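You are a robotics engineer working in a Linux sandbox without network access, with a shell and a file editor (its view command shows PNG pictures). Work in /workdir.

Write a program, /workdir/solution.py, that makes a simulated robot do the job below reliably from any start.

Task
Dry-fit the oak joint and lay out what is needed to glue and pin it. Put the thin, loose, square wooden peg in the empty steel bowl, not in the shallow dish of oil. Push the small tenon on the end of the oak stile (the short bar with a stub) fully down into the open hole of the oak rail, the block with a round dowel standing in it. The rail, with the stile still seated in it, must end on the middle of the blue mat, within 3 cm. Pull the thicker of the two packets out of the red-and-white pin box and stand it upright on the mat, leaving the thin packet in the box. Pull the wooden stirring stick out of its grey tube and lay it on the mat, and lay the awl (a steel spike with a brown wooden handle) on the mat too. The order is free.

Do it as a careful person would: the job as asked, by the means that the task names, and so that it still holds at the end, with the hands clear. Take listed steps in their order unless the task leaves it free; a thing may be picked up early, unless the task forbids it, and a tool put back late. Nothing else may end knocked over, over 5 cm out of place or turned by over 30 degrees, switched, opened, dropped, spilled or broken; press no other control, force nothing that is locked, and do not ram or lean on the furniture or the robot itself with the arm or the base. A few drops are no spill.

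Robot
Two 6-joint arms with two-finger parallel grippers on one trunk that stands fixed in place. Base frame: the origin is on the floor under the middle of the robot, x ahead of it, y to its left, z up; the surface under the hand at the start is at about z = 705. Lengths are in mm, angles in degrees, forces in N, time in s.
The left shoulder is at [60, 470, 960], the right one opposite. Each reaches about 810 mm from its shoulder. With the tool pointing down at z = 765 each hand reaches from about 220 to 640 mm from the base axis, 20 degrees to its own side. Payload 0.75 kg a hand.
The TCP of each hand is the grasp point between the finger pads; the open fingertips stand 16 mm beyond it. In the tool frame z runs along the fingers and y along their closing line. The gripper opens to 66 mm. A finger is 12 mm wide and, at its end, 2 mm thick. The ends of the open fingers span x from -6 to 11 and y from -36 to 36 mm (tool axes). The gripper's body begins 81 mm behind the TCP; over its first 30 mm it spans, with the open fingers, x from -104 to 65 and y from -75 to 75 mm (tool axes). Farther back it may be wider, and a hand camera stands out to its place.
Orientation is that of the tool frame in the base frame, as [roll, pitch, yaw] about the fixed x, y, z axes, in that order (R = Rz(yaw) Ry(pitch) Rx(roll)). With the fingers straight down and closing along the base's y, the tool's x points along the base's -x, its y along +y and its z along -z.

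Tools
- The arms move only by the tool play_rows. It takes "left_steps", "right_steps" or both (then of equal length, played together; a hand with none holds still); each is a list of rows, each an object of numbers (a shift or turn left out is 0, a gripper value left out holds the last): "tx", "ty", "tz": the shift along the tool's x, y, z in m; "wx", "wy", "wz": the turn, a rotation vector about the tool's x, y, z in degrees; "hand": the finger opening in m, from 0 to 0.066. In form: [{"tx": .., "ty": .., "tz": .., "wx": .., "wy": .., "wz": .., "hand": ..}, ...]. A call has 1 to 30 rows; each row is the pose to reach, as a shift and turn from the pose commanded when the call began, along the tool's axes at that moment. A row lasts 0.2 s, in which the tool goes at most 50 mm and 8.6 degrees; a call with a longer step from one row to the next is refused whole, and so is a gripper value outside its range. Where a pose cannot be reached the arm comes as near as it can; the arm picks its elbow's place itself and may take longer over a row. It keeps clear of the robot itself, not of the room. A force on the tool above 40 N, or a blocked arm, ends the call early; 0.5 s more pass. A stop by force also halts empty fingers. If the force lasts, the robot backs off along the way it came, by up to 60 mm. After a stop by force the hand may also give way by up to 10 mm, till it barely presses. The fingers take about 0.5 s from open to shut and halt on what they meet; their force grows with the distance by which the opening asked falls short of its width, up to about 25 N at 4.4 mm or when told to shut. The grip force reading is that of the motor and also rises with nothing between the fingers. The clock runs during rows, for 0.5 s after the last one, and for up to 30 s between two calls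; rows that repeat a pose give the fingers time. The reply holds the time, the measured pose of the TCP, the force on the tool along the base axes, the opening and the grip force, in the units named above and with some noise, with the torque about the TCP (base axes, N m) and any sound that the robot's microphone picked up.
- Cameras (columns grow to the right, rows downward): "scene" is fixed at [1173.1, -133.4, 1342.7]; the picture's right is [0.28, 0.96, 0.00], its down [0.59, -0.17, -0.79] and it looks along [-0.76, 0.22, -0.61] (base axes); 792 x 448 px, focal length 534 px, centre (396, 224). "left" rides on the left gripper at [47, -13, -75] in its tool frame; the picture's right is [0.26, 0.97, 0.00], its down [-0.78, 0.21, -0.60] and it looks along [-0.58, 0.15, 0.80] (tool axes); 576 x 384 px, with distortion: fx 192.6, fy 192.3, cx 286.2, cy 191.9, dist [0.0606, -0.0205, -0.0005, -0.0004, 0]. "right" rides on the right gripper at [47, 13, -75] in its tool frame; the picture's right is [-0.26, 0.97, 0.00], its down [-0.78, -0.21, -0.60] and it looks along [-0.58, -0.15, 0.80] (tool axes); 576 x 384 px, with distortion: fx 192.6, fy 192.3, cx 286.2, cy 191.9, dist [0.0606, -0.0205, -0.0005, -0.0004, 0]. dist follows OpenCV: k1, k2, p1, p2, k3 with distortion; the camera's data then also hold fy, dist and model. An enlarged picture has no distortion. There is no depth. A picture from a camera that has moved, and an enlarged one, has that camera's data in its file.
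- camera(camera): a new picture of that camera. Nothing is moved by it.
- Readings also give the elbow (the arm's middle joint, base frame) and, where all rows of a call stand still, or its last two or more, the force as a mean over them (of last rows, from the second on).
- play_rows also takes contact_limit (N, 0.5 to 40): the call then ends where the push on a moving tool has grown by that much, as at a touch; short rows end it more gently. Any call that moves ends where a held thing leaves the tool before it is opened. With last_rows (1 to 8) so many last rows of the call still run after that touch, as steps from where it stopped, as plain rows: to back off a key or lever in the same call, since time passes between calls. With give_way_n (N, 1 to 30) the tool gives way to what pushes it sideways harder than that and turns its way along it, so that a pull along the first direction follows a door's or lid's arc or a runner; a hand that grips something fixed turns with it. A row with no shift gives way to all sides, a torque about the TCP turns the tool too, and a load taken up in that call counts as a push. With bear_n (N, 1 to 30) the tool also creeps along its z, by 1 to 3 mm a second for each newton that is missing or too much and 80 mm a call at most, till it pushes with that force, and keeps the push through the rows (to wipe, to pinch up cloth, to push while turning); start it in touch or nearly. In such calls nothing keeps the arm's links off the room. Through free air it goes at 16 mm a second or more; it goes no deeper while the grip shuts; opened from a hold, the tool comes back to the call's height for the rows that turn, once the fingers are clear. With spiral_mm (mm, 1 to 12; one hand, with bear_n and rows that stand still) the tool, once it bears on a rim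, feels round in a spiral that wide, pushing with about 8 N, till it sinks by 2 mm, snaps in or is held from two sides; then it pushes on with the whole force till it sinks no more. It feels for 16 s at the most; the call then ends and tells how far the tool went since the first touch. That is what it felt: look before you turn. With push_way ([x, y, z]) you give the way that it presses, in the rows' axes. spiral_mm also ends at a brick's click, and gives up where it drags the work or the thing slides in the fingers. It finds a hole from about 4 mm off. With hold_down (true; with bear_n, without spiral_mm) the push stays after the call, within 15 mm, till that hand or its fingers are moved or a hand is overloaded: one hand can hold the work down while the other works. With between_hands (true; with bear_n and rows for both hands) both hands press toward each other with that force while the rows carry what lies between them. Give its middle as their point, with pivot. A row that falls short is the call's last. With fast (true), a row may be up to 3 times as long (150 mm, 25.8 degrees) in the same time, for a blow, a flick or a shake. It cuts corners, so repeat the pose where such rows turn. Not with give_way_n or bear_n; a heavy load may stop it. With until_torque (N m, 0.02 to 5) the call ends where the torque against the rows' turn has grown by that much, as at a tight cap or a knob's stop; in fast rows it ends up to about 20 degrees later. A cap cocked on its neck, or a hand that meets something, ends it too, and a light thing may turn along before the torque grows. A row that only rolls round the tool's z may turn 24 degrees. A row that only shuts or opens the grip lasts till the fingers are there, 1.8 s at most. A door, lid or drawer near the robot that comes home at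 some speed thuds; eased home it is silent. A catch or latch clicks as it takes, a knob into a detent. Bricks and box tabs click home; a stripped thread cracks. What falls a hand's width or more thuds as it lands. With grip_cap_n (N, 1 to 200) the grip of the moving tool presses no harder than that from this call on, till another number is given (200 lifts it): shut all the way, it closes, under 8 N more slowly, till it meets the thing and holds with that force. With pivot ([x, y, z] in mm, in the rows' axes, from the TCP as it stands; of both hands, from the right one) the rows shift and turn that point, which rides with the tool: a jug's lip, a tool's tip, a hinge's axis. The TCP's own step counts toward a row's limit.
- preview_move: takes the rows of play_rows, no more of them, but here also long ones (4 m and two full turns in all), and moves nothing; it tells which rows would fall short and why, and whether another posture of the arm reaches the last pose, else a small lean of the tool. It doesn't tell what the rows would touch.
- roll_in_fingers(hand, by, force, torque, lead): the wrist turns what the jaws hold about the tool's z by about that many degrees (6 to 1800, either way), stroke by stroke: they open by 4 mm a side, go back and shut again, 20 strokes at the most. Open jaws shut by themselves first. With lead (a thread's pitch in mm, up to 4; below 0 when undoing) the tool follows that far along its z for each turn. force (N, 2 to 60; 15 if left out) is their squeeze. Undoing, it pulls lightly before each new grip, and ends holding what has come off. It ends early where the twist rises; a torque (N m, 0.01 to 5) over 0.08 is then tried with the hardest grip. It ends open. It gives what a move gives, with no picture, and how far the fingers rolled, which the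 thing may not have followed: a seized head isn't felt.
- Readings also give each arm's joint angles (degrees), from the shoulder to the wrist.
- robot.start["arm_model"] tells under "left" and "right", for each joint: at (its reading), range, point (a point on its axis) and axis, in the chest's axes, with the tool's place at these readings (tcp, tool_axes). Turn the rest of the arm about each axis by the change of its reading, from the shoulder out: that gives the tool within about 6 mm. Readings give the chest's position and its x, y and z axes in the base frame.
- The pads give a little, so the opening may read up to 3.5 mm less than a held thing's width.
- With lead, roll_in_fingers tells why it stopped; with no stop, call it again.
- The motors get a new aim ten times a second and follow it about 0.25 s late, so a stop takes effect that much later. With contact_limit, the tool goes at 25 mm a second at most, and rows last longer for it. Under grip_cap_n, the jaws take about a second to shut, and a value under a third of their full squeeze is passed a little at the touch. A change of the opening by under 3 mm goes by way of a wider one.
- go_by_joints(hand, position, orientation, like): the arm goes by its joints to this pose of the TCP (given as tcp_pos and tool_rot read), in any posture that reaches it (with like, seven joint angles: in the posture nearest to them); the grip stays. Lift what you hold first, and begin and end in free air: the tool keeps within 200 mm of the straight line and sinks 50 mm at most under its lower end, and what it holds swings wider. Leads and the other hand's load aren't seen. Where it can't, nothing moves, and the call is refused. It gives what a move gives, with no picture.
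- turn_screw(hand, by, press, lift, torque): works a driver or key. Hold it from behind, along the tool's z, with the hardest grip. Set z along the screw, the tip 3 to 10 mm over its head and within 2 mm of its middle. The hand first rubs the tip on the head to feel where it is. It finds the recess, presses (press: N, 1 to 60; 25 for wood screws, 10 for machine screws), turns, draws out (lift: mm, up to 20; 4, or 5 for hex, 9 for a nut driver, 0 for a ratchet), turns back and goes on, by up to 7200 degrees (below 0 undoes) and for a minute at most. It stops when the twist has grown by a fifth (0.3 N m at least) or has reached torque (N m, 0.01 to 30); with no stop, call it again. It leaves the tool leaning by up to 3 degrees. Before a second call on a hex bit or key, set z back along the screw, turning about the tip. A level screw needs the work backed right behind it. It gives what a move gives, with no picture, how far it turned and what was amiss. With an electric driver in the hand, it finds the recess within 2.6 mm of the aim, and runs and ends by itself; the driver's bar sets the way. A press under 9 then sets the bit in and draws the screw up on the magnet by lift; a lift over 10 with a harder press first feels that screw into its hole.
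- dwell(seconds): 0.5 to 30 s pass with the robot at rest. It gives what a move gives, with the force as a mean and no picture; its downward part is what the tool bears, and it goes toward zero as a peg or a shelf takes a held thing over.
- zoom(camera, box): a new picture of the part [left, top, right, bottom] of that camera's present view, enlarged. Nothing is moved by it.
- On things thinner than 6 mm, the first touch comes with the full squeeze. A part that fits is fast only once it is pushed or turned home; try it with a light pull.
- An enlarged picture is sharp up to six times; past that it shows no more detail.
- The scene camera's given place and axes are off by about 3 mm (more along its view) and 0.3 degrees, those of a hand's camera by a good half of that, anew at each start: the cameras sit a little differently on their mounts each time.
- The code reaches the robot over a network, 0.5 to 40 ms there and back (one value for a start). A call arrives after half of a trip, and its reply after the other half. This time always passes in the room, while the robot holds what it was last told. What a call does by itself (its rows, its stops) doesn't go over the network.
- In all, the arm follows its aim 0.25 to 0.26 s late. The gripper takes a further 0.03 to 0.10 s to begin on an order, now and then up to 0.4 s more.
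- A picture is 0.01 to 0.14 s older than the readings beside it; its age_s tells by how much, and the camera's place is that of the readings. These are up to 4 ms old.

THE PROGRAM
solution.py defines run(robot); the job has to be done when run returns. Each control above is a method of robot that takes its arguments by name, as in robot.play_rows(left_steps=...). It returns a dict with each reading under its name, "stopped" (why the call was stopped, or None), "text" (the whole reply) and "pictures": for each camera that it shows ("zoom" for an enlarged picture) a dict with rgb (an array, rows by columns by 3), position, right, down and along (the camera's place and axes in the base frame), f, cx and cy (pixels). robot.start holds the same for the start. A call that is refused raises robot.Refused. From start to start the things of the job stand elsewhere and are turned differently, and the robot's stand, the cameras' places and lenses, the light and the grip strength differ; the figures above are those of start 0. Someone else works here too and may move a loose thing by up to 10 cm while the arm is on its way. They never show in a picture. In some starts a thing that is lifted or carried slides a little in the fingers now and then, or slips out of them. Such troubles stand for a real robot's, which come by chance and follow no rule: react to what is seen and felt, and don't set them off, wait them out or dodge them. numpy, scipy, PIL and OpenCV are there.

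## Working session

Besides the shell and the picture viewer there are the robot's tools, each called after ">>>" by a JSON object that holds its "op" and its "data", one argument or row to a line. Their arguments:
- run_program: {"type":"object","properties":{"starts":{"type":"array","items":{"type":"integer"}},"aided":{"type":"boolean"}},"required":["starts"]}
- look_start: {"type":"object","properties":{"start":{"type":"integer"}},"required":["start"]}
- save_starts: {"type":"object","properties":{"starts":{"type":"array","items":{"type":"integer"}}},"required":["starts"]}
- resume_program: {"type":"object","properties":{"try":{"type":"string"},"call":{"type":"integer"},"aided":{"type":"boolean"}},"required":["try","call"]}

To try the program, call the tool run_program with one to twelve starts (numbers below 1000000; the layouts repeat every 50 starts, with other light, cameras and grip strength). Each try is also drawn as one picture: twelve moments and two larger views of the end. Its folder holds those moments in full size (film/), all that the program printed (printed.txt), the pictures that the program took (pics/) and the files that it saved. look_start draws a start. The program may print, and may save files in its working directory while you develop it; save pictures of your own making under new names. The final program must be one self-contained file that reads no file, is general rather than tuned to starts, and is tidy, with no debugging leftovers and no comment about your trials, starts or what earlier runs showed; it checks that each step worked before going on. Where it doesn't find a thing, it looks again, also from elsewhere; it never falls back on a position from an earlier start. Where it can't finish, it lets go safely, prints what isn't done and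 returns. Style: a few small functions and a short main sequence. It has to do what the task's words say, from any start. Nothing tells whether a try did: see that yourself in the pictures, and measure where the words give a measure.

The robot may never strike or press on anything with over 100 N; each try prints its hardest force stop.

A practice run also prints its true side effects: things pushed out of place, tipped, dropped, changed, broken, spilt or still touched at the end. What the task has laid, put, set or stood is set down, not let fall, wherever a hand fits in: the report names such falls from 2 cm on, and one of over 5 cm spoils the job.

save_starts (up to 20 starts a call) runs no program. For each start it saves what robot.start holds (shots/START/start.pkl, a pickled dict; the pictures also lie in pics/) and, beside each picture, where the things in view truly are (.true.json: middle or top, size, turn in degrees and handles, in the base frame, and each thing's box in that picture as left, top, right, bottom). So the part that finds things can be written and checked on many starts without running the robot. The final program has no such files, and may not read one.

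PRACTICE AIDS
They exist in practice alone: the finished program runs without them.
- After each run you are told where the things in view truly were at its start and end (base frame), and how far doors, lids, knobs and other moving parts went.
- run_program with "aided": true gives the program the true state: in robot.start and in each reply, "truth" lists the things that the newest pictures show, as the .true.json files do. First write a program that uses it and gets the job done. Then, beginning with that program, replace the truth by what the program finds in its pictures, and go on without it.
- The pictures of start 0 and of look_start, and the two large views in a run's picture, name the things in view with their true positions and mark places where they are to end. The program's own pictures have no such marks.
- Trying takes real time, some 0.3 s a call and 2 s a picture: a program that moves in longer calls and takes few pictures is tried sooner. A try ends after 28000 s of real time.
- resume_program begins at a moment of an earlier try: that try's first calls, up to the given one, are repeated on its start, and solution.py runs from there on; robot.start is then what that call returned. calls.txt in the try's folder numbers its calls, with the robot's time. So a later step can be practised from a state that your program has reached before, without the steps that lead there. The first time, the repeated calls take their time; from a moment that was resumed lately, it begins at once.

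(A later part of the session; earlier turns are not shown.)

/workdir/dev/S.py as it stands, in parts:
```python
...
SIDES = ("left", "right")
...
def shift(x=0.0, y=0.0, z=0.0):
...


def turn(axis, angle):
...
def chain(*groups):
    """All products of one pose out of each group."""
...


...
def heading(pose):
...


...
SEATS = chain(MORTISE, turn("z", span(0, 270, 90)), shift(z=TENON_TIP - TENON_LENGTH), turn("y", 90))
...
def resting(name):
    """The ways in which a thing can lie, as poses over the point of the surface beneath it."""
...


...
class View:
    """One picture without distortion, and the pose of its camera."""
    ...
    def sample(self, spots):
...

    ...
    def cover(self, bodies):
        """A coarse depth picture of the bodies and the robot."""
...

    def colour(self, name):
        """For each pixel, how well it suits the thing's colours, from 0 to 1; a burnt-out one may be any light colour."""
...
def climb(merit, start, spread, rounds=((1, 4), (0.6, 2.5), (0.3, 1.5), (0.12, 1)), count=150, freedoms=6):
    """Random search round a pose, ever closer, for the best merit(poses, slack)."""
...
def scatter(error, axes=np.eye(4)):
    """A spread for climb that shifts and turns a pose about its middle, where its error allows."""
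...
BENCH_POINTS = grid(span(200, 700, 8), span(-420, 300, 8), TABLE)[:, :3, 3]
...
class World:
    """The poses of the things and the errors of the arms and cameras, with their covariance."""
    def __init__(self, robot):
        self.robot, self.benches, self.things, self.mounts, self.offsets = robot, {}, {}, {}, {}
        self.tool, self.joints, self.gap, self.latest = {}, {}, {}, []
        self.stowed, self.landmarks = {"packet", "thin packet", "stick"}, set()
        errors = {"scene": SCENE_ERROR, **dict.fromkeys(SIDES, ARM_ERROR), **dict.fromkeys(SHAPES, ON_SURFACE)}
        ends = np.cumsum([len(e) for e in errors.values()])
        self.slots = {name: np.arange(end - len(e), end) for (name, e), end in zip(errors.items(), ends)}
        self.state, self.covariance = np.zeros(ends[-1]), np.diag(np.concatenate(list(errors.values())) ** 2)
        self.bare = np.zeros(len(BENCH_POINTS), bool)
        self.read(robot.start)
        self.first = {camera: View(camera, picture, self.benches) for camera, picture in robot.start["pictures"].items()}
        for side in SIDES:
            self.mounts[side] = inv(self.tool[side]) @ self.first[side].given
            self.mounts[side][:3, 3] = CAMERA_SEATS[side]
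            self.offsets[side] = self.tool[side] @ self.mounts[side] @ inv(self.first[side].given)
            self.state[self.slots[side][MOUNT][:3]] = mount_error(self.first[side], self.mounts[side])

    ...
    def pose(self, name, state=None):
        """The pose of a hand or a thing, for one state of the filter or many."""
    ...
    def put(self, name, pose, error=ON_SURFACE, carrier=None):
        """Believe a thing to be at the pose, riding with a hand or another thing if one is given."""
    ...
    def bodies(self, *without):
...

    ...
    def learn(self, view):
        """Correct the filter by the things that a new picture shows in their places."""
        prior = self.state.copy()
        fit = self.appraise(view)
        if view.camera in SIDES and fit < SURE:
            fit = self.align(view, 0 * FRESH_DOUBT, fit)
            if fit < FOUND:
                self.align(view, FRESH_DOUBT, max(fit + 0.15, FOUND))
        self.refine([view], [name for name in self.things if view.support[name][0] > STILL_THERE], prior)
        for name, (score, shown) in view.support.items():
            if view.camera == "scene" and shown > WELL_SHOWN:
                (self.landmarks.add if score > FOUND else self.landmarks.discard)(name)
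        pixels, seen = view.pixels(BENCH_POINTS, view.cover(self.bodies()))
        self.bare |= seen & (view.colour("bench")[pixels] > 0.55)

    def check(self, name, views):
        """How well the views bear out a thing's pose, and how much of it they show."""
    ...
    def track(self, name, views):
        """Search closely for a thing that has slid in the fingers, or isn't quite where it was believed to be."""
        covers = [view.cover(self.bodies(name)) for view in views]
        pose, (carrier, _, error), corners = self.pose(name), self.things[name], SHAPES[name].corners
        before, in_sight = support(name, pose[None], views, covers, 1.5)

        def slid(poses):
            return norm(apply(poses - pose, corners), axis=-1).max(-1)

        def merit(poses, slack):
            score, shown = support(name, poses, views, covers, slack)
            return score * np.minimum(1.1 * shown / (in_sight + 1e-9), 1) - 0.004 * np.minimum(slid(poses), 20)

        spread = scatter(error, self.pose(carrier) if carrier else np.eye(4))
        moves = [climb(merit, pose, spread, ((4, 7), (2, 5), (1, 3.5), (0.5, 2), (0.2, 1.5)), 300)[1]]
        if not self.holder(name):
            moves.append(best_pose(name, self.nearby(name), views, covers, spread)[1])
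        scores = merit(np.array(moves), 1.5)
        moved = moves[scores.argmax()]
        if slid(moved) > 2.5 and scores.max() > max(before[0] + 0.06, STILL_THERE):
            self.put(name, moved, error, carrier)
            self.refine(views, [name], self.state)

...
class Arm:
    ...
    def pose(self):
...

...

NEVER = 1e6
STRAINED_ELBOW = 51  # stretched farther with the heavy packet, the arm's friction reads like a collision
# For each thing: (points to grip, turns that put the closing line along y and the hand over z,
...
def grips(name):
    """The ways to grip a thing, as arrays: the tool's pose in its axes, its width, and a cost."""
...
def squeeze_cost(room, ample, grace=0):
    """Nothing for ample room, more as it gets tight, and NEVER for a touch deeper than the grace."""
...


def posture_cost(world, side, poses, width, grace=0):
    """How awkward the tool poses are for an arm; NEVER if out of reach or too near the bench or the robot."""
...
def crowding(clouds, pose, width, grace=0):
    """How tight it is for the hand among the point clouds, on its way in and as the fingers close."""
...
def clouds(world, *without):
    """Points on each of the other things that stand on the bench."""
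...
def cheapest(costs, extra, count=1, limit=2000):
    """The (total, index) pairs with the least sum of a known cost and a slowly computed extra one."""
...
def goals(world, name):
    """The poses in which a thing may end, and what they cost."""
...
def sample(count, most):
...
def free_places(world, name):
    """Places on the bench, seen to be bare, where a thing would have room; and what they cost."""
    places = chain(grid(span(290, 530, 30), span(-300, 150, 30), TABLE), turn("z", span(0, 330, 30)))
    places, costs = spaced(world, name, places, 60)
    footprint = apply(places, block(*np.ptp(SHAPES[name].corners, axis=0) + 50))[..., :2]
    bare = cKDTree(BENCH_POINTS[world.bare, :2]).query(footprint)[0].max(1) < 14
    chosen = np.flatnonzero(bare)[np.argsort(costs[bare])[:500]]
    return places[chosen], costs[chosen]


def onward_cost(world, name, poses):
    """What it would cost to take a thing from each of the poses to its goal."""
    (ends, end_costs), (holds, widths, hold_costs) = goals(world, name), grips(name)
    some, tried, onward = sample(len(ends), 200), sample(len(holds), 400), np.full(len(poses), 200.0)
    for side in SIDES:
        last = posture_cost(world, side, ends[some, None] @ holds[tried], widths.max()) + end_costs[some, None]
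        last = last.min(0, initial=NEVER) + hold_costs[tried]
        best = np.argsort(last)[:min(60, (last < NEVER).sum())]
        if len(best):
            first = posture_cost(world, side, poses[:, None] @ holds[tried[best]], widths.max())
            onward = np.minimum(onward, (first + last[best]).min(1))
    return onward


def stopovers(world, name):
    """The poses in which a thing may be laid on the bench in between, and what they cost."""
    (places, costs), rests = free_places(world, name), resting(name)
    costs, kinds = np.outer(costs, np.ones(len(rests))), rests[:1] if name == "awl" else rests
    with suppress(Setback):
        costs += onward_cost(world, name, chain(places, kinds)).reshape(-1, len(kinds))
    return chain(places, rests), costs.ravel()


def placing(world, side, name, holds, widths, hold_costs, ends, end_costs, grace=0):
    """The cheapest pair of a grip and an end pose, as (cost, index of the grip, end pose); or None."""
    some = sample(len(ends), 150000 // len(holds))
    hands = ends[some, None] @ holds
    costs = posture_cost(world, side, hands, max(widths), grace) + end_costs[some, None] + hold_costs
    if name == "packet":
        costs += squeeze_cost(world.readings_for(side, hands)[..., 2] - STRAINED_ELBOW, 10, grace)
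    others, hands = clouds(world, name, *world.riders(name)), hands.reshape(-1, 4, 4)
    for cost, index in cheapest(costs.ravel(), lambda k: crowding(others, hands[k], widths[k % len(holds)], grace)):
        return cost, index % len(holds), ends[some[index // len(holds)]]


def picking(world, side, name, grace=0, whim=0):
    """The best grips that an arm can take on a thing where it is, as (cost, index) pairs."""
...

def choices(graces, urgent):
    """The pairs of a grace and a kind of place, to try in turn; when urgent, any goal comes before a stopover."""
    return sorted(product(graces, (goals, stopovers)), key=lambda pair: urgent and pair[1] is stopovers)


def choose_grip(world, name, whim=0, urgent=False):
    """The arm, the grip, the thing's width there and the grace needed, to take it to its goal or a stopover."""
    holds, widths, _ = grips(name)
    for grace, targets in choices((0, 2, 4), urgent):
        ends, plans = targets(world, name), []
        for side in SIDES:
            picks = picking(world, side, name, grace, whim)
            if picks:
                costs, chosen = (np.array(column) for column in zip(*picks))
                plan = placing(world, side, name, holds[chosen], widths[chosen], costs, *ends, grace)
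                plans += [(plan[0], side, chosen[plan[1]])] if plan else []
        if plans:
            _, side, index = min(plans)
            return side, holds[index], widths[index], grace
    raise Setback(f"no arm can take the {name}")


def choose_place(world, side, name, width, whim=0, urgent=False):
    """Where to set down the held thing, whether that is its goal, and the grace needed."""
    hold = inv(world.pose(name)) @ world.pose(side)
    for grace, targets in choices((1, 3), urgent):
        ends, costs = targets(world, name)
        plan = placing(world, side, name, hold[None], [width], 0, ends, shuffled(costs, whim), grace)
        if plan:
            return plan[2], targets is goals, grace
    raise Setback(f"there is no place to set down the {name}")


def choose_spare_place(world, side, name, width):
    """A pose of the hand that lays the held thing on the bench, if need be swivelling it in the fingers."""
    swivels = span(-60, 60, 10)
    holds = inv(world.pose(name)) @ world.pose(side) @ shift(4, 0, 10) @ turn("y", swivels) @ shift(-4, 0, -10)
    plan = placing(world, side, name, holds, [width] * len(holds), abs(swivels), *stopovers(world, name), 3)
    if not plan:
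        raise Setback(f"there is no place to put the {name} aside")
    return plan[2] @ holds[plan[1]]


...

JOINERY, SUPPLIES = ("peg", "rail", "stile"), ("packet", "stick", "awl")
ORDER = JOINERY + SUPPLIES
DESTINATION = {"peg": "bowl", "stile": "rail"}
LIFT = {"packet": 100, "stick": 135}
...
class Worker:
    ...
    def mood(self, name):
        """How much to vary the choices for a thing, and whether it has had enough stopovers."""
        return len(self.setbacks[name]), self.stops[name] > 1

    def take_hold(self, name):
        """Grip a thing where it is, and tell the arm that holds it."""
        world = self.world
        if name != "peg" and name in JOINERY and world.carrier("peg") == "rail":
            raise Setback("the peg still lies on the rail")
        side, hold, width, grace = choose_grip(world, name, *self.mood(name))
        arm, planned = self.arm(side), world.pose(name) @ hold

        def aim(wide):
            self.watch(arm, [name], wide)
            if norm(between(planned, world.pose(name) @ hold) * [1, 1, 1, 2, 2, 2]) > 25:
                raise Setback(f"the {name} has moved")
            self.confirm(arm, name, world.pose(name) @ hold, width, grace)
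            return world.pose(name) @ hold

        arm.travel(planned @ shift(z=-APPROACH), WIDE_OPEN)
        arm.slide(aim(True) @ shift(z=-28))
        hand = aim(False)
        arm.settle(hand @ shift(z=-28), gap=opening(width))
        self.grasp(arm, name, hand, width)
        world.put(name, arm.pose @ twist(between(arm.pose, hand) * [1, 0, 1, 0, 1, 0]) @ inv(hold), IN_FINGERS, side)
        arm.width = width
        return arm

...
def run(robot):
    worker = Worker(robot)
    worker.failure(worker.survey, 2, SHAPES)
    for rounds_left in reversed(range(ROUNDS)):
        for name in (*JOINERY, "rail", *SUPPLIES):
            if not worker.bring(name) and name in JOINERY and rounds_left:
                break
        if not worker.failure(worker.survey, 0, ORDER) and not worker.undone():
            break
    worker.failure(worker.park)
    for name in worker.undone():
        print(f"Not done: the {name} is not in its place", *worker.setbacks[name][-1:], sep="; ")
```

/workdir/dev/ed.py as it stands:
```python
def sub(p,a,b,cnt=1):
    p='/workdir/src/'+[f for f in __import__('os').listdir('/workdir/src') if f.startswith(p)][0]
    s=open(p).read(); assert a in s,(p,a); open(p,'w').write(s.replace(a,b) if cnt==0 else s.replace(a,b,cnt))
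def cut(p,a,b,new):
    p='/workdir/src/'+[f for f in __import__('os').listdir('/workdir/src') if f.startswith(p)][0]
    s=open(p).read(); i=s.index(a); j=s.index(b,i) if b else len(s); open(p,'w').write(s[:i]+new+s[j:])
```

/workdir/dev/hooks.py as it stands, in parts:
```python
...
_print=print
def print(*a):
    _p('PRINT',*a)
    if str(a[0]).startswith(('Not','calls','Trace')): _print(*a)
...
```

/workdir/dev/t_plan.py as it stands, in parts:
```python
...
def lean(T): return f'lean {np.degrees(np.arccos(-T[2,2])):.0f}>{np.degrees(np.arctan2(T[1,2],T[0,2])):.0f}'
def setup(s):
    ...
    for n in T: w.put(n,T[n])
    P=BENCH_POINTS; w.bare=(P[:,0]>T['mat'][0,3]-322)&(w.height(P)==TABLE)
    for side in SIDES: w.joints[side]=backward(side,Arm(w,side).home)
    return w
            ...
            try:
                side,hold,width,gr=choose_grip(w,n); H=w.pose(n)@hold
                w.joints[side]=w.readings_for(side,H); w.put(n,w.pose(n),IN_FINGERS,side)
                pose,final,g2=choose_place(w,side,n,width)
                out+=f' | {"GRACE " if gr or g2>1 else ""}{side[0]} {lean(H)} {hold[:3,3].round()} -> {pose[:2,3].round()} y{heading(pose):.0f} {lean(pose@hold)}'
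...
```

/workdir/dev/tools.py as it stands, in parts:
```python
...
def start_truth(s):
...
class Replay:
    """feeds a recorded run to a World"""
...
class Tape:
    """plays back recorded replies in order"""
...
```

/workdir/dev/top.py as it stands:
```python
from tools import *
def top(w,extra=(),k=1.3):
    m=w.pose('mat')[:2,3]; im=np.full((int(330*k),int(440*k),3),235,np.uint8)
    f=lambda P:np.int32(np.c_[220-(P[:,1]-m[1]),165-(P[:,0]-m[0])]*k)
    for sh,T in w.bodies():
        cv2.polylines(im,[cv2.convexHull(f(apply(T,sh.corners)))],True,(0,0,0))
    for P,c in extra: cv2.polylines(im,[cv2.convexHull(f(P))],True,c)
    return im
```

View /workdir/pics/z.png

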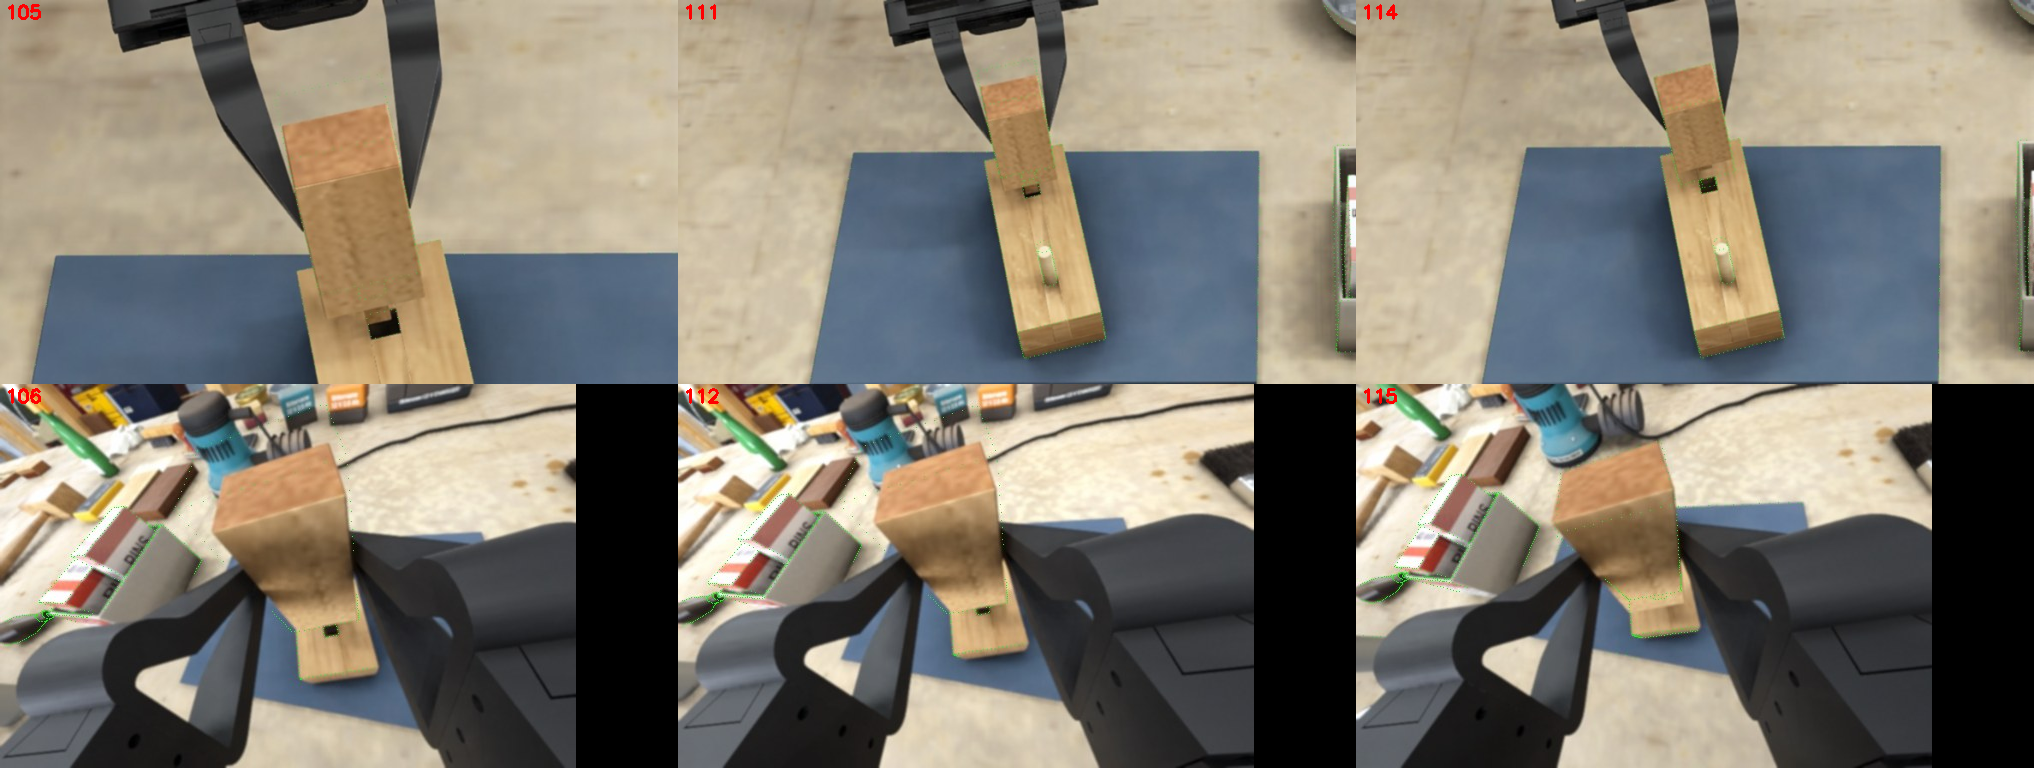

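```bash
cd /workdir/dev; export OMP_NUM_THREADS=1 OPENBLAS_NUM_THREADS=1; cp -r ../src src_bak5; cat > e_tmp.py <<'E'
from ed import *
sub('s3','''        self.bare = np.zeros(len(BENCH_POINTS), bool)
''','''        self.bare, self.bench_edge = np.zeros(len(BENCH_POINTS), bool), np.inf
''')
sub('s3','''        pixels, seen = view.pixels(BENCH_POINTS, view.cover(self.bodies()))
        self.bare |= seen & (view.colour("bench")[pixels] > 0.55)
''','''        self.chart_bench(view)

    def chart_bench(self, view):
        """Note where the bench is bare. Its near edge is left to the scene camera, which can't see its wooden front."""
        pixels, seen = view.pixels(BENCH_POINTS, view.cover(self.bodies()))
        bare = seen & (view.colour("bench")[pixels] > 0.55)
        self.bare |= bare
        if view.camera == "scene":
            rows, counts = np.unique(BENCH_POINTS[bare, 0], return_counts=True)
            self.bench_edge = rows[counts > 15].min(initial=self.bench_edge)
''')
sub('s5','''    bare = cKDTree(BENCH_POINTS[world.bare, :2]).query(footprint)[0].max(1) < 14
''','''    bare = cKDTree(BENCH_POINTS[world.bare, :2]).query(footprint)[0].max(1) < 14
    bare &= footprint[..., 0].min(1) > world.bench_edge - 12
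''')
sub('s3','''        spread = scatter(error, self.pose(carrier) if carrier else np.eye(4))
        moves = [climb(merit, pose, spread, ((4, 7), (2, 5), (1, 3.5), (0.5, 2), (0.2, 1.5)), 300)[1]]
''','''        axes = self.pose(carrier) if carrier else np.eye(4)
        spread, straight = scatter(error, axes), scatter(np.r_[error[:3], 0, 0, 0], axes)
        starts = [climb(merit, pose, spread, ((4, 7), (2, 5)), 300)[1], climb(merit, pose, straight, ((4, 4), (1, 2.5)), 400)[1]]
        moves = [climb(merit, start, spread, ((1, 3.5), (0.5, 2), (0.2, 1.5)), 300)[1] for start in starts]
''')
E
python3 e_tmp.py
sed -i 's/^def print(\*a):/def print(*a,**k):/' hooks.py
sed -i 's/    P=BENCH_POINTS; w.bare=/    w.bench_edge=T["mat"][0,3]-330+16; P=BENCH_POINTS; w.bare=/' t_plan.py
cat > t_bare.py <<'E'
from tools import *
import sys
o=[]
for run in sorted(glob.glob('/workdir/runs/02[1-4]_*'))+sorted(glob.glob('/workdir/runs/01[4-9]_*')):
    run=run.split('/')[-1]
    try: R=Replay(run)
    except Exception as e: continue
    if 'mat' not in R.truth: continue
    edge=R.truth['mat'][0,3]-330; ben={}; E=np.inf; E0=None; worst=0
    for c,p in R.start['pictures'].items(): View(c,p,ben)
    for n,k,kw,r in R.log[:130]:
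        if k in('camera','zoom') and kw['camera']=='scene':
            p=list(r['pictures'].values())[0]; v=View(kw['camera'],dict(p,rgb=cv2.imdecode(p['rgb'],1)),ben)
            px,seen=v.pixels(BENCH_POINTS); b=seen&(v.colour('bench')[px]>.55)
            rows,counts=np.unique(BENCH_POINTS[b,0],return_counts=True); E=rows[counts>15].min(initial=E); worst=max(worst,counts[rows<edge-10].max(initial=0))
            if n<=10: E0=E
    o.append(f'{run[4:]}:{E0-edge:.0f}/{E-edge:.0f}/{worst}')
print(' '.join(o))
E
python3 t_bare.py; grep -hE "PLACE.*False" ../runs/02[1-4]*/dbg.txt ../runs/019*/dbg.txt | awk '{print $4,$7,$8,$10}' | sort | uniq -c | tr '\n' ';'
```

```text
start73:22/22/3 start74:20/20/3 start75:22/22/0 start76:22/22/1 start77:-2/-2/1 start78:38/38/0 start79:22/22/2 start80:24/24/0 start78:38/38/0 start50:14/14/1 start52:12/12/1 start55:6/6/0 start58:16/16/0 start108:16/16/0 start60:20/20/0 start63:6/6/0 start65:16/16/0 start68:20/20/1 start71:12/12/3 start81:14/14/0 start83:-4/-4/0 start0:14/14/1 start10:20/20/0 start13:14/14/0 start15:16/16/0 start18:12/12/1 start2:12/12/2 start18:12/12/1 start21:20/20/0 start30:8/8/0 start39:16/16/0 start5:14/14/0 start8:24/24/0 start51:22/22/0 start54:4/4/0 start56:14/14/2 start59:22/22/3 start66:28/28/0 start67:16/16/0 start82:14/14/0 start85:12/12/0 start106:6/6/0 start109:14/14/5 start66:28/28/0 start67:16/16/0 start53:6/6/0 start57:22/22/0 start61:22/22/0 start62:14/14/0 start64:22/22/0 start69:22/22/0 start70:-2/-2/0 start72:20/20/0
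     13 awl [ 320. 720.1];      2 awl [ 350. 720.1];      1 awl [290. -60. 90;      1 awl [290. 0. 90;      1 awl [290. 60. -90;      1 awl [320. -30. -90;      1 awl [320. -60. -90;      1 awl [320. -60. 0;      1 awl [320. -60. 90;      1 awl [320. -90. -60;      1 awl [320. -90. 30;      6 awl [320. -90. 60;      1 awl [320. 0. 120;      2 awl [320. 30. -90;      1 awl [320. 60. 90;      1 awl [350. -30. -30;      3 awl [350. -30. 0;      1 awl [350. -30. 120;      1 awl [350. -60. 0;      1 awl [350. -60. 60;      1 awl [350. 0. 180;      1 awl [350. 30. 0;      1 awl [380. -30. 150;      1 awl [380. -30. 30;      1 awl [380. -90. 60;      1 awl [380. 0. -150;      1 awl [380. 0. 180;      1 awl [410. -30. 0;      1 peg [290. 0. -90;      1 peg [290. 30. -90;      1 peg [320. 0. -90;      2 stick [ 290. 708.];      2 stick [ 320. 708.];      4 stick [ 350. 708.];      1 stick [ 380. 708.];      1 stick [290. -90. 90;      1 stick [320. -60. 90;      4 stick [320. -90. -90;      1 stick [350. -30. -60;      1 stick [350. -90. -60;      3 stick [350. -90. -90;      4 stick [380. -90. -60;      1 stick [380. 0. 90;      1 stick [410. -30. -30;      1 stick [410. -60. -30;      1 stick [410. -60. -90;      2 stile [ 350. 720.];      2 stile [350. -90. 0;
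```

```bash
cd /workdir/dev; export OMP_NUM_THREADS=1 OPENBLAS_NUM_THREADS=1; cat > e_tmp.py <<'E'
from ed import *
sub('s5','''    bare = cKDTree(BENCH_POINTS[world.bare, :2]).query(footprint)[0].max(1) < 14
    bare &= footprint[..., 0].min(1) > world.bench_edge - 12
''','''    costs += squeeze_cost(footprint[..., 0].min(1) - world.bench_edge + 12, 25)
    bare = (cKDTree(BENCH_POINTS[world.bare, :2]).query(footprint)[0].max(1) < 14) & (costs < NEVER)
''')
E
python3 e_tmp.py; sed -i 's/-330+16; P/-330+30; P/' t_plan.py; L=$(ls ../shots | sort -n | tr '\n' ' '); echo $L
python3 - <<'E'
from tools import *
import os
print([(s,int(start_truth(s)['mat'][0,3])) for s in sorted(map(int,os.listdir('/workdir/shots')))])
E
```

```text
0 1 2 3 4 5 6 7 8 9 10 11 12 13 14 15 16 17 18 19 20 21 22 23 24 25 26 27 28 29 30 31 32 33 34 35 36 37 38 39 66 67 100 101 102 103 104 105 106 107 108 109 110 111 112 113 114 115 116 117
[(0, 580), (1, 580), (2, 630), (3, 580), (4, 630), (5, 580), (6, 580), (7, 580), (8, 530), (9, 580), (10, 630), (11, 580), (12, 580), (13, 580), (14, 580), (15, 530), (16, 630), (17, 530), (18, 630), (19, 580), (20, 580), (21, 630), (22, 630), (23, 580), (24, 630), (25, 580), (26, 580), (27, 580), (28, 580), (29, 580), (30, 530), (31, 580), (32, 580), (33, 630), (34, 580), (35, 630), (36, 580), (37, 580), (38, 580), (39, 530), (66, 630), (67, 530), (100, 580), (101, 580), (102, 630), (103, 580), (104, 630), (105, 580), (106, 580), (107, 580), (108, 530), (109, 580), (110, 630), (111, 580), (112, 580), (113, 580), (114, 580), (115, 530), (116, 630), (117, 530)]
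```

```bash
cd /workdir/dev; export OMP_NUM_THREADS=1 OPENBLAS_NUM_THREADS=1; cat > t_slide.py <<'E'
from tools import *
import S,sys
run,stop=sys.argv[1],int(sys.argv[2])
T=Tape(run); old=World.track
def track(w,n,v):
    t=time.time(); old(w,n,v); print(T.n,n,'%.2f/%.2f'%w.check(n,v),(w.pose(n)-T.truth[n])[:3,3],f'{time.time()-t:.1f}s',flush=True)
    if T.n>=stop: sys.exit()
World.track=track
S.run(T)
E
(timeout 500 python3 t_slide.py 024_start81 112 > /tmp/a.txt 2>&1 &) ; sleep 3; timeout 500 python3 t_plan.py 2 4 10 16 18 21 22 24 33 35 | sed -E 's/lean [0-9]+>-?[0-9]+ //g; s/\[[^]]*\] ->/->/g' | tr -s ' ' | tr '\n' ' ' | sed -E 's/ ([0-9]+: rail)/\n\1/g' | cut -c1-600; cat /tmp/a.txt
```

```text
2: rail x 326.0  peg | l -> [458. 92.] y-45 lean 15>-45  rail | r -> [ 630. -160.] y-0 lean 30>-0  stile | r -> [ 590. -160.] y180 lean 60>-0  packet | l -> [590. -52.] y-30 lean 52>-30  stick | l -> [ 440. -120.] y-60 | r -> [ 630. -295.] y180 lean 15>0  awl | l -> [380. -60.] y90 | r -> [ 610. -232.] y15 9s
4: rail x 483.0  peg | r -> [393. 123.] y60 lean 30>60  rail | r -> [ 630. -110.] y15 lean 38>15  stile | r -> [ 591. -120.] y-165 lean 60>15  packet | l -> [600. -2.] y-30 lean 45>-30  stick | l -> [ 440. -120.] y-60 | r -> [ 630. -245.] y180 lean 23>0  awl | l -> [470. 30.] y60 | r -> [ 610. -200.] y-0 11s
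10: rail x 396.0  peg | r -> [380. 90.] y60 | l -> [485. 149.] y150 lean 8>-30  rail | r -> [ 630. -110.] y15 lean 38>15  stile | r -> [ 591. -120.] y-165 lean 60>15  packet | l -> [600. -2.] y-30 lean 45>-30  stick | l -> [380. -60.] y-90 | r -> [ 630. -245.] y180 lean 15>0  awl | l -> [440. 0.] y0 | r -> [ 610. -200.] y-0 12s
16: rail x 450.0  peg | r -> [380. -30.] y90 | r -> [380. -30.] y90 | r -> [380. -30.] y90 lean 8>90  rail | r -> [ 630. -110.] y15 lean 38>15  stile | r -> [ 591. -120.] y-165 lean 60>15  packet | l -> [600. -2.] y-30 lean 45>-30  stick | l -> [470. 60.] y-90 | r -> [ 630. -245.] y180 lean 23>0  awl | l -> [440. 90.] y60 | r -> [ 610. -200.] y-0 12s
18: rail x 369.0  peg | l -> [451. 170.] y-30 lean 8>-30  rail | r -> [ 630. -110.] y15 lean 38>15  stile | r -> [ 591. -120.] y-165 lean 60>15  packet | l -> [600. -2.] y-30 lean 45>-30  stick | l -> [380. -60.] y-90 | r -> [ 630. -245.] y180 lean 15>0  awl | GRACE l -> [440. 30.] y30 | r -> [ 610. -200.] y-0 12s
21: rail x 410.0  peg | r -> [ 500. -300.] y90 | r -> [ 500. -300.] y90 | r -> [ 500. -300.] y90 lean 0>90  rail | r -> [ 630. -160.] y-0 lean 30>-0  stile | r -> [ 590. -160.] y180 lean 60>-0  packet | l -> [590. -52.] y-30 lean 52>-30  stick | l -> [ 440. -120.] y-60 | r -> [ 630. -295.] y180 lean 15>0  awl | l -> [380. -30.] y90 | r -> [ 610. -232.] y15 9s
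22: rail x 495.0  peg | r -> [377. 132.] y60 lean 30>60  rail | r -> [ 630. -110.] y15 lean 38>15  stile | r -> [ 591. -120.] y-165 lean 60>15  packet | l -> [600. -2.] y-30 lean 45>-30  stick | l -> [380. -90.] y-90 | r -> [ 630. -245.] y180 lean 15>0  awl | l -> [440. -30.] y0 | r -> [ 610. -200.] y-0 12s
24: rail x 483.0  peg | r -> [431. 76.] y60 lean 30>60  rail | r -> [ 630. -160.] y-0 lean 30>-0  stile | r -> [ 590. -160.] y180 lean 60>-0  packet | l -> [590. -52.] y-30 lean 52>-30  stick | l -> [ 440. -120.] y-60 | r -> [ 630. -295.] y180 lean 15>0  awl | l -> [380. -90.] y-90 | r -> [ 630. -250.] y-165 9s
33: rail x 414.0  peg | r -> [380. 30.] y90 | l -> [432. 127.] y150 lean 8>-30  rail | r -> [ 630. -160.] y-0 lean 30>-0  stile | r -> [ 590. -160.] y180 lean 60>-0  packet | l -> [590. -52.] y-30 lean 52>-30  stick | l -> [380. -90.] y-90 | r -> [ 630. -295.] y180 lean 15>0  awl | l -> [380. -30.] y90 | r -> [ 610. -232.] y15 8s
35: rail x 422.0  peg | r -> [380. 30.] y90 | l -> [359. 229.] y135 lean 0>-45  rail | r -> [ 630. -160.] y-0 lean 30>-0  stile | r -> [ 590. -160.] y180 lean 60>-0  packet | l -> [590. -52.] y-30 lean 52>-30  stick | l -> [380. -60.] y-90 | r -> [ 630. -295.] y180 lean 15>0  awl | l -> [410. 30.] y90 | r -> [ 610. -232.] y15 8s 
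18 stick 0.52/1.92 [-7.9  0.4 -0.1] 3.6s
41 peg 0.62/0.99 [-6.4  0.2  0.7] 0.5s
54 rail 0.05/1.60 [69.6  8.4  0.4] 2.1s
```

```bash
cd /workdir/dev; export OMP_NUM_THREADS=1 OPENBLAS_NUM_THREADS=1; cat /tmp/a.txt; cat > e_tmp.py <<'E'
from ed import *
sub('s5','NEVER = 1e6\n','NEVER, DEAD_END = 1e6, 200.0\n')
sub('s5','''    chosen = np.flatnonzero(bare)[np.argsort(costs[bare])[:500]]
    return places[chosen], costs[chosen]
''','''    return places[bare], costs[bare]
''')
sub('s5','np.full(len(poses), 200.0)','np.full(len(poses), DEAD_END)')
cut('s5','def stopovers(','def placing(','''def spare_places(world, name):
    """The poses in which a thing may be laid on the bench, and what they cost with the way on from there."""
    (places, costs), rests = free_places(world, name), resting(name)
    costs, kinds = np.outer(costs, np.ones(len(rests))), rests if name == "stile" else rests[:1]
    with suppress(Setback):
        costs += onward_cost(world, name, chain(places, kinds)).reshape(-1, len(kinds))
    return chain(places, rests), costs.ravel()


def stopovers(world, name):
    """The spare places from which a thing can be taken on to its goal."""
    poses, costs = spare_places(world, name)
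    return poses[costs < DEAD_END], costs[costs < DEAD_END]


''')
cut('s5','def choices(','def choose_grip(','''def choices(graces, stops):
    """The pairs of a grace and a kind of place, to try in turn; after two stops any goal comes before a stopover."""
    return sorted(product(graces, (goals, stopovers)), key=lambda pair: stops > 1 and pair[1] is stopovers)


''')
sub('s5','def choose_grip(world, name, whim=0, urgent=False):','def choose_grip(world, name, whim=0, stops=0):')
sub('s5','in choices((0, 2, 4), urgent):','in choices((0, 2, 4), stops) + [(2, spare_places)] * (stops == 0):')
sub('s5','def choose_place(world, side, name, width, whim=0, urgent=False):','def choose_place(world, side, name, width, whim=0, stops=0):')
sub('s5','in choices((1, 3), urgent):','in choices((1, 3), stops) + [(3, spare_places)]:')
sub('s5','abs(swivels), *stopovers(world, name), 3)','abs(swivels), *spare_places(world, name), 3)')
sub('s6','''        """How much to vary the choices for a thing, and whether it has had enough stopovers."""
        return len(self.setbacks[name]), self.stops[name] > 1
''','''        """How many setbacks and how many stopovers a thing has had."""
        return len(self.setbacks[name]), self.stops[name]
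''')
sub('s6','''JOINERY, SUPPLIES = ("peg", "rail", "stile"), ("packet", "stick", "awl")
ORDER = JOINERY + SUPPLIES
''','''JOINERY, SUPPLIES = ("rail", "stile"), ("packet", "stick", "awl")
ORDER = ("peg", *JOINERY, *SUPPLIES)
''')
sub('s6','if name != "peg" and name in JOINERY and','if name in JOINERY and')
sub('s6','for name in (*JOINERY, "rail", *SUPPLIES):','for name in ("peg", *JOINERY, "rail", "peg", *SUPPLIES):')
E
python3 e_tmp.py; sed -i 's/choose_grip(w,n); H/choose_grip(w,n,0,k); H/; s/choose_place(w,side,n,width)$/choose_place(w,side,n,width,0,k)/' t_plan.py; sed -i 's/0,k>1)/0,k)/g' t_pack.py
cat > pl.sh <<'E'
timeout 560 python3 t_plan.py "$@" | sed -E 's/lean [0-9]+>-?[0-9]+ //g; s/\[[^]]*\] ->/->/g' | tr -s ' ' | tr '\n' ' ' | sed -E 's/ ([0-9]+: rail)/\n\1/g' | cut -c1-600; echo
E
bash pl.sh 2 4 10 16 18 > /tmp/b.txt & bash pl.sh 21 22 24 33 35; wait; cat /tmp/b.txt
```

```text
18 stick 0.52/1.92 [-7.9  0.4 -0.1] 3.6s
41 peg 0.62/0.99 [-6.4  0.2  0.7] 0.5s
54 rail 0.05/1.60 [69.6  8.4  0.4] 2.1s
106 stile 0.59/1.83 [-3.4  0.7  1.2] 0.6s
112 stile 0.56/1.81 [-3.7  0.3  0.4] 0.5s
21: rail x 410.0  peg | r -> [ 500. -300.] y90 | r -> [ 500. -300.] y90 | GRACE r -> [436. 119.] y60 lean 38>60  rail | r -> [ 630. -160.] y-0 lean 30>-0  stile | r -> [ 590. -160.] y180 lean 60>-0  packet | l -> [590. -52.] y-30 lean 52>-30  stick | GRACE l -> [ 440. -120.] y-60 | r -> [ 630. -295.] y180 lean 15>0  awl | l -> [380. -30.] y90 | r -> [ 610. -232.] y15 17s
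22: rail x 495.0  peg | r -> [377. 132.] y60 lean 30>60  rail | r -> [ 630. -110.] y15 lean 38>15  stile | r -> [ 591. -120.] y-165 lean 60>15  packet | l -> [600. -2.] y-30 lean 45>-30  stick | GRACE l -> [380. -90.] y-90 | r -> [ 630. -245.] y180 lean 15>0  awl | l -> [440. -30.] y0 | r -> [ 610. -200.] y-0 17s
24: rail x 483.0  peg | r -> [431. 76.] y60 lean 30>60  rail | r -> [ 630. -160.] y-0 lean 30>-0  stile | r -> [ 590. -160.] y180 lean 60>-0  packet | l -> [590. -52.] y-30 lean 52>-30  stick | GRACE l -> [ 440. -120.] y-60 | r -> [ 630. -295.] y180 lean 15>0  awl | l -> [440. -90.] y-30 | r -> [ 610. -232.] y15 12s
33: rail x 414.0  peg | r -> [380. 30.] y90 | l -> [432. 127.] y150 lean 8>-30  rail | r -> [ 630. -160.] y-0 lean 30>-0  stile | r -> [ 590. -160.] y180 lean 60>-0  packet | l -> [590. -52.] y-30 lean 52>-30  stick | GRACE l -> [380. -90.] y-90 | r -> [ 630. -295.] y180 lean 15>0  awl | l -> [380. -30.] y90 | r -> [ 610. -232.] y15 12s
35: rail x 422.0  peg | r -> [380. 30.] y90 | l -> [359. 229.] y135 lean 0>-45  rail | r -> [ 630. -160.] y-0 lean 30>-0  stile | r -> [ 590. -160.] y180 lean 60>-0  packet | l -> [590. -52.] y-30 lean 52>-30  stick | GRACE l -> [380. -60.] y-90 | r -> [ 630. -295.] y180 lean 15>0  awl | l -> [410. 30.] y90 | r -> [ 610. -232.] y15 14s 

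2: rail x 326.0  peg | l -> [458. 92.] y-45 lean 15>-45  rail | r -> [ 630. -160.] y-0 lean 30>-0  stile | r -> [ 590. -160.] y180 lean 60>-0  packet | l -> [590. -52.] y-30 lean 52>-30  stick | GRACE l -> [ 440. -120.] y-60 | r -> [ 630. -295.] y180 lean 15>0  awl | l -> [380. -60.] y90 | r -> [ 610. -232.] y15 14s
4: rail x 483.0  peg | r -> [393. 123.] y60 lean 30>60  rail | r -> [ 630. -110.] y15 lean 38>15  stile | r -> [ 591. -120.] y-165 lean 60>15  packet | l -> [600. -2.] y-30 lean 45>-30  stick | GRACE l -> [ 440. -120.] y-60 | r -> [ 630. -245.] y180 lean 23>0  awl | l -> [440. 0.] y30 | r -> [ 610. -200.] y-0 18s
10: rail x 396.0  peg | r -> [380. 90.] y60 | l -> [485. 149.] y150 lean 8>-30  rail | r -> [ 630. -110.] y15 lean 38>15  stile | r -> [ 591. -120.] y-165 lean 60>15  packet | l -> [600. -2.] y-30 lean 45>-30  stick | GRACE l -> [380. -60.] y-90 | r -> [ 630. -245.] y180 lean 15>0  awl | l -> [440. 0.] y0 | r -> [ 610. -200.] y-0 17s
16: rail x 450.0  peg | r -> [380. -30.] y90 | r -> [380. -30.] y90 | GRACE l -> [354. 256.] y180 lean 8>-0  rail | r -> [ 630. -110.] y15 lean 38>15  stile | r -> [ 591. -120.] y-165 lean 60>15  packet | l -> [600. -2.] y-30 lean 45>-30  stick | GRACE l -> [380. -60.] y-90 | r -> [ 630. -245.] y180 lean 15>0  awl | l -> [410. 30.] y90 | r -> [ 610. -200.] y-0 19s
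18: rail x 369.0  peg | l -> [451. 170.] y-30 lean 8>-30  rail | r -> [ 630. -110.] y15 lean 38>15  stile | r -> [ 591. -120.] y-165 lean 60>15  packet | l -> [600. -2.] y-30 lean 45>-30  stick | GRACE l -> [380. -60.] y-90 | r -> [ 630. -245.] y180 lean 15>0  awl | GRACE l -> [440. 30.] y30 | r -> [ 610. -200.] y-0 16s 
```

```bash
cd /workdir/dev; export OMP_NUM_THREADS=1 OPENBLAS_NUM_THREADS=1; cat > e_tmp.py <<'E'
from ed import *
cut('s5','def onward_cost(','def spare_places(','''def onward_cost(world, name, poses):
    """What it would cost to take a thing from each of the poses to its goal."""
    (ends, end_costs), (holds, widths, hold_costs) = goals(world, name), grips(name)
    some, tried, onward = sample(len(ends), 200), sample(len(holds), 400), np.full(len(poses), DEAD_END)
    hands, others = ends[some] @ holds[tried, None], clouds(world, name)
    for side in SIDES:
        last = posture_cost(world, side, hands, widths.max()) + end_costs[some] + hold_costs[tried, None]
        for k in np.argsort(last.min(1))[:80]:
            for cost, _ in cheapest(last[k], lambda end: crowding(others, hands[k, end], widths[tried[k]], 1), limit=6):
                onward = np.minimum(onward, cost + posture_cost(world, side, poses @ holds[tried[k]], widths.max()))
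    return onward


''')
E
python3 e_tmp.py; cat > t1.py <<'E'
from t_plan import *
w=setup(21)
for n,p in(('rail',shift(630,-160,729)),('packet',shift(590,-52,752)@turn('z',-30))): w.put(n,p)
w.put('stile',w.pose('rail')@SEATS[0]); w.put('peg',shift(436,119,717))
t=time.time(); P,c=spare_places(w,'stick'); print(len(P),(c<DEAD_END).sum(),time.time()-t)
holds,widths,_=grips('stick')
for g in (0,2):
    picks=picking(w,'left','stick',g); costs,chosen=(np.array(x) for x in zip(*picks)); print(g,len(picks),costs[:5],[(holds[i][:3,3],lean(w.pose('stick')@holds[i])) for i in chosen[:3]])
    for gg in (0,1,2):
        pl=placing(w,'left','stick',holds[chosen],widths[chosen],costs,P,c,gg); print('  ',gg,pl and (pl[0],pl[2][:3,3],heading(pl[2]),lean(pl[2]@holds[chosen[pl[1]]])))
E
python3 t1.py
```

```text
486 0 0.7965781688690186
0 100 [2.1 2.8 2.9 3.3 3.3] [(array([-41.6,  -0. ,  -2.1]), 'lean 21>0'), (array([-66.6,  -0. ,  -2.1]), 'lean 21>0'), (array([-41.4,  -0. ,  -3.7]), 'lean 29>0')]
   0 (np.float64(214.09839970109988), array([ 440., -120.,  708.]), np.float64(-59.99999999999999), 'lean 38>-60')
   1 (np.float64(214.09839970109988), array([ 440., -120.,  708.]), np.float64(-59.99999999999999), 'lean 38>-60')
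   2 (np.float64(214.09839970109988), array([ 440., -120.,  708.]), np.float64(-59.99999999999999), 'lean 38>-60')
2 100 [2.1 2.8 2.9 3.3 3.3] [(array([-41.6,  -0. ,  -2.1]), 'lean 21>0'), (array([-66.6,  -0. ,  -2.1]), 'lean 21>0'), (array([-41.4,  -0. ,  -3.7]), 'lean 29>0')]
   0 (np.float64(214.09839970109988), array([ 440., -120.,  708.]), np.float64(-59.99999999999999), 'lean 38>-60')
   1 (np.float64(214.09839970109988), array([ 440., -120.,  708.]), np.float64(-59.99999999999999), 'lean 38>-60')
   2 (np.float64(214.09839970109988), array([ 440., -120.,  708.]), np.float64(-59.99999999999999), 'lean 38>-60')
```

```bash
cd /workdir/dev; export OMP_NUM_THREADS=1 OPENBLAS_NUM_THREADS=1; cat > e_tmp.py <<'E'
from ed import *
cut('s5','def onward_cost(','def spare_places(','''def onward_cost(world, name, poses):
    """What it would cost to take a thing from each of the poses to its goal."""
    (ends, end_costs), (holds, widths, hold_costs) = goals(world, name), grips(name)
    some, tried, onward = sample(len(ends), 300), sample(len(holds), 400), np.full(len(poses), DEAD_END)
    hands, others = ends[some] @ holds[tried, None], clouds(world, name)
    for side in SIDES:
        first = posture_cost(world, side, poses[sample(len(poses), 200)] @ holds[tried, None], widths.max())
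        last = posture_cost(world, side, hands, widths.max()) + end_costs[some] + hold_costs[tried, None]
        for k in np.argsort(first.min(1) + last.min(1))[:80]:
            for cost, _ in cheapest(last[k], lambda end: crowding(others, hands[k, end], widths[tried[k]], 1), limit=6):
                onward = np.minimum(onward, cost + posture_cost(world, side, poses @ holds[tried[k]], widths.max()))
    return onward


''')
E
python3 e_tmp.py; python3 t1.py;  bash pl.sh 2 4 10 16 18 > /tmp/b.txt & bash pl.sh 21 22 24 33 35; wait; cat /tmp/b.txt
```

```text
486 470 1.002603530883789
0 100 [2.1 2.8 2.9 3.3 3.3] [(array([-41.6,  -0. ,  -2.1]), 'lean 21>0'), (array([-66.6,  -0. ,  -2.1]), 'lean 21>0'), (array([-41.4,  -0. ,  -3.7]), 'lean 29>0')]
   0 (np.float64(25.9485051929775), array([ 380., -120.,  708.]), np.float64(-90.00000000000001), 'lean 38>-90')
   1 (np.float64(25.9485051929775), array([ 380., -120.,  708.]), np.float64(-90.00000000000001), 'lean 38>-90')
   2 (np.float64(25.9485051929775), array([ 380., -120.,  708.]), np.float64(-90.00000000000001), 'lean 38>-90')
2 100 [2.1 2.8 2.9 3.3 3.3] [(array([-41.6,  -0. ,  -2.1]), 'lean 21>0'), (array([-66.6,  -0. ,  -2.1]), 'lean 21>0'), (array([-41.4,  -0. ,  -3.7]), 'lean 29>0')]
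   0 (np.float64(25.9485051929775), array([ 380., -120.,  708.]), np.float64(-90.00000000000001), 'lean 38>-90')
   1 (np.float64(25.9485051929775), array([ 380., -120.,  708.]), np.float64(-90.00000000000001), 'lean 38>-90')
   2 (np.float64(25.9485051929775), array([ 380., -120.,  708.]), np.float64(-90.00000000000001), 'lean 38>-90')
21: rail x 410.0  peg | r -> [350. 60.] y90 | l -> [436. 119.] y135 lean 0>-45  rail | r -> [ 630. -160.] y-0 lean 30>-0  stile | r -> [ 590. -160.] y180 lean 60>-0  packet | l -> [590. -52.] y-30 lean 52>-30  stick | l -> [ 380. -120.] y-90 | r -> [ 630. -295.] y180 lean 15>0  awl | l -> [380. -30.] y90 | r -> [ 610. -232.] y15 17s
22: rail x 495.0  peg | r -> [377. 132.] y60 lean 30>60  rail | r -> [ 630. -110.] y15 lean 38>15  stile | r -> [ 591. -120.] y-165 lean 60>15  packet | l -> [600. -2.] y-30 lean 45>-30  stick | l -> [380. -90.] y-90 | r -> [ 630. -245.] y180 lean 15>0  awl | l -> [440. -30.] y-30 | r -> [ 610. -200.] y-0 15s
24: rail x 483.0  peg | r -> [431. 76.] y60 lean 30>60  rail | r -> [ 630. -160.] y-0 lean 30>-0  stile | r -> [ 590. -160.] y180 lean 60>-0  packet | l -> [590. -52.] y-30 lean 52>-30  stick | l -> [ 440. -120.] y-60 | r -> [ 630. -295.] y180 lean 15>0  awl | l -> [440. -90.] y-30 | r -> [ 610. -232.] y15 13s
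33: rail x 414.0  peg | r -> [380. 30.] y90 | l -> [432. 127.] y150 lean 8>-30  rail | r -> [ 630. -160.] y-0 lean 30>-0  stile | r -> [ 590. -160.] y180 lean 60>-0  packet | l -> [590. -52.] y-30 lean 52>-30  stick | l -> [380. -90.] y-90 | r -> [ 630. -295.] y180 lean 15>0  awl | l -> [380. -30.] y90 | r -> [ 610. -232.] y15 16s
35: rail x 422.0  peg | r -> [380. 30.] y90 | l -> [359. 229.] y135 lean 0>-45  rail | r -> [ 630. -160.] y-0 lean 30>-0  stile | r -> [ 590. -160.] y180 lean 60>-0  packet | l -> [590. -52.] y-30 lean 52>-30  stick | l -> [380. -90.] y-90 | r -> [ 630. -295.] y180 lean 15>0  awl | l -> [410. 30.] y90 | r -> [ 610. -232.] y15 14s 

2: rail x 326.0  peg | l -> [458. 92.] y-45 lean 15>-45  rail | r -> [ 630. -160.] y-0 lean 30>-0  stile | r -> [ 590. -160.] y180 lean 60>-0  packet | l -> [590. -52.] y-30 lean 52>-30  stick | l -> [ 380. -120.] y-90 | r -> [ 630. -295.] y180 lean 15>0  awl | l -> [380. -60.] y90 | r -> [ 610. -232.] y15 14s
4: rail x 483.0  peg | r -> [393. 123.] y60 lean 30>60  rail | r -> [ 630. -110.] y15 lean 38>15  stile | r -> [ 591. -120.] y-165 lean 60>15  packet | l -> [600. -2.] y-30 lean 45>-30  stick | l -> [ 380. -120.] y-90 | r -> [ 630. -245.] y180 lean 15>0  awl | l -> [440. 0.] y0 | r -> [ 610. -200.] y-0 19s
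10: rail x 396.0  peg | r -> [380. 90.] y60 | l -> [485. 149.] y150 lean 8>-30  rail | r -> [ 630. -110.] y15 lean 38>15  stile | r -> [ 591. -120.] y-165 lean 60>15  packet | l -> [600. -2.] y-30 lean 45>-30  stick | l -> [380. -60.] y-90 | r -> [ 630. -245.] y180 lean 15>0  awl | l -> [440. 30.] y0 | r -> [ 610. -200.] y-0 20s
16: rail x 450.0  peg | r -> [380. -30.] y90 | r -> [380. -30.] y90 | GRACE l -> [354. 256.] y180 lean 8>-0  rail | r -> [ 630. -110.] y15 lean 38>15  stile | r -> [ 591. -120.] y-165 lean 60>15  packet | l -> [600. -2.] y-30 lean 45>-30  stick | l -> [380. -60.] y-90 | r -> [ 630. -245.] y180 lean 15>0  awl | l -> [410. 60.] y90 | r -> [ 610. -200.] y-0 21s
18: rail x 369.0  peg | l -> [451. 170.] y-30 lean 8>-30  rail | r -> [ 630. -110.] y15 lean 38>15  stile | r -> [ 591. -120.] y-165 lean 60>15  packet | l -> [600. -2.] y-30 lean 45>-30  stick | l -> [380. -60.] y-90 | r -> [ 630. -245.] y180 lean 15>0  awl | GRACE l -> [440. 30.] y0 | r -> [ 610. -200.] y-0 19s 
```

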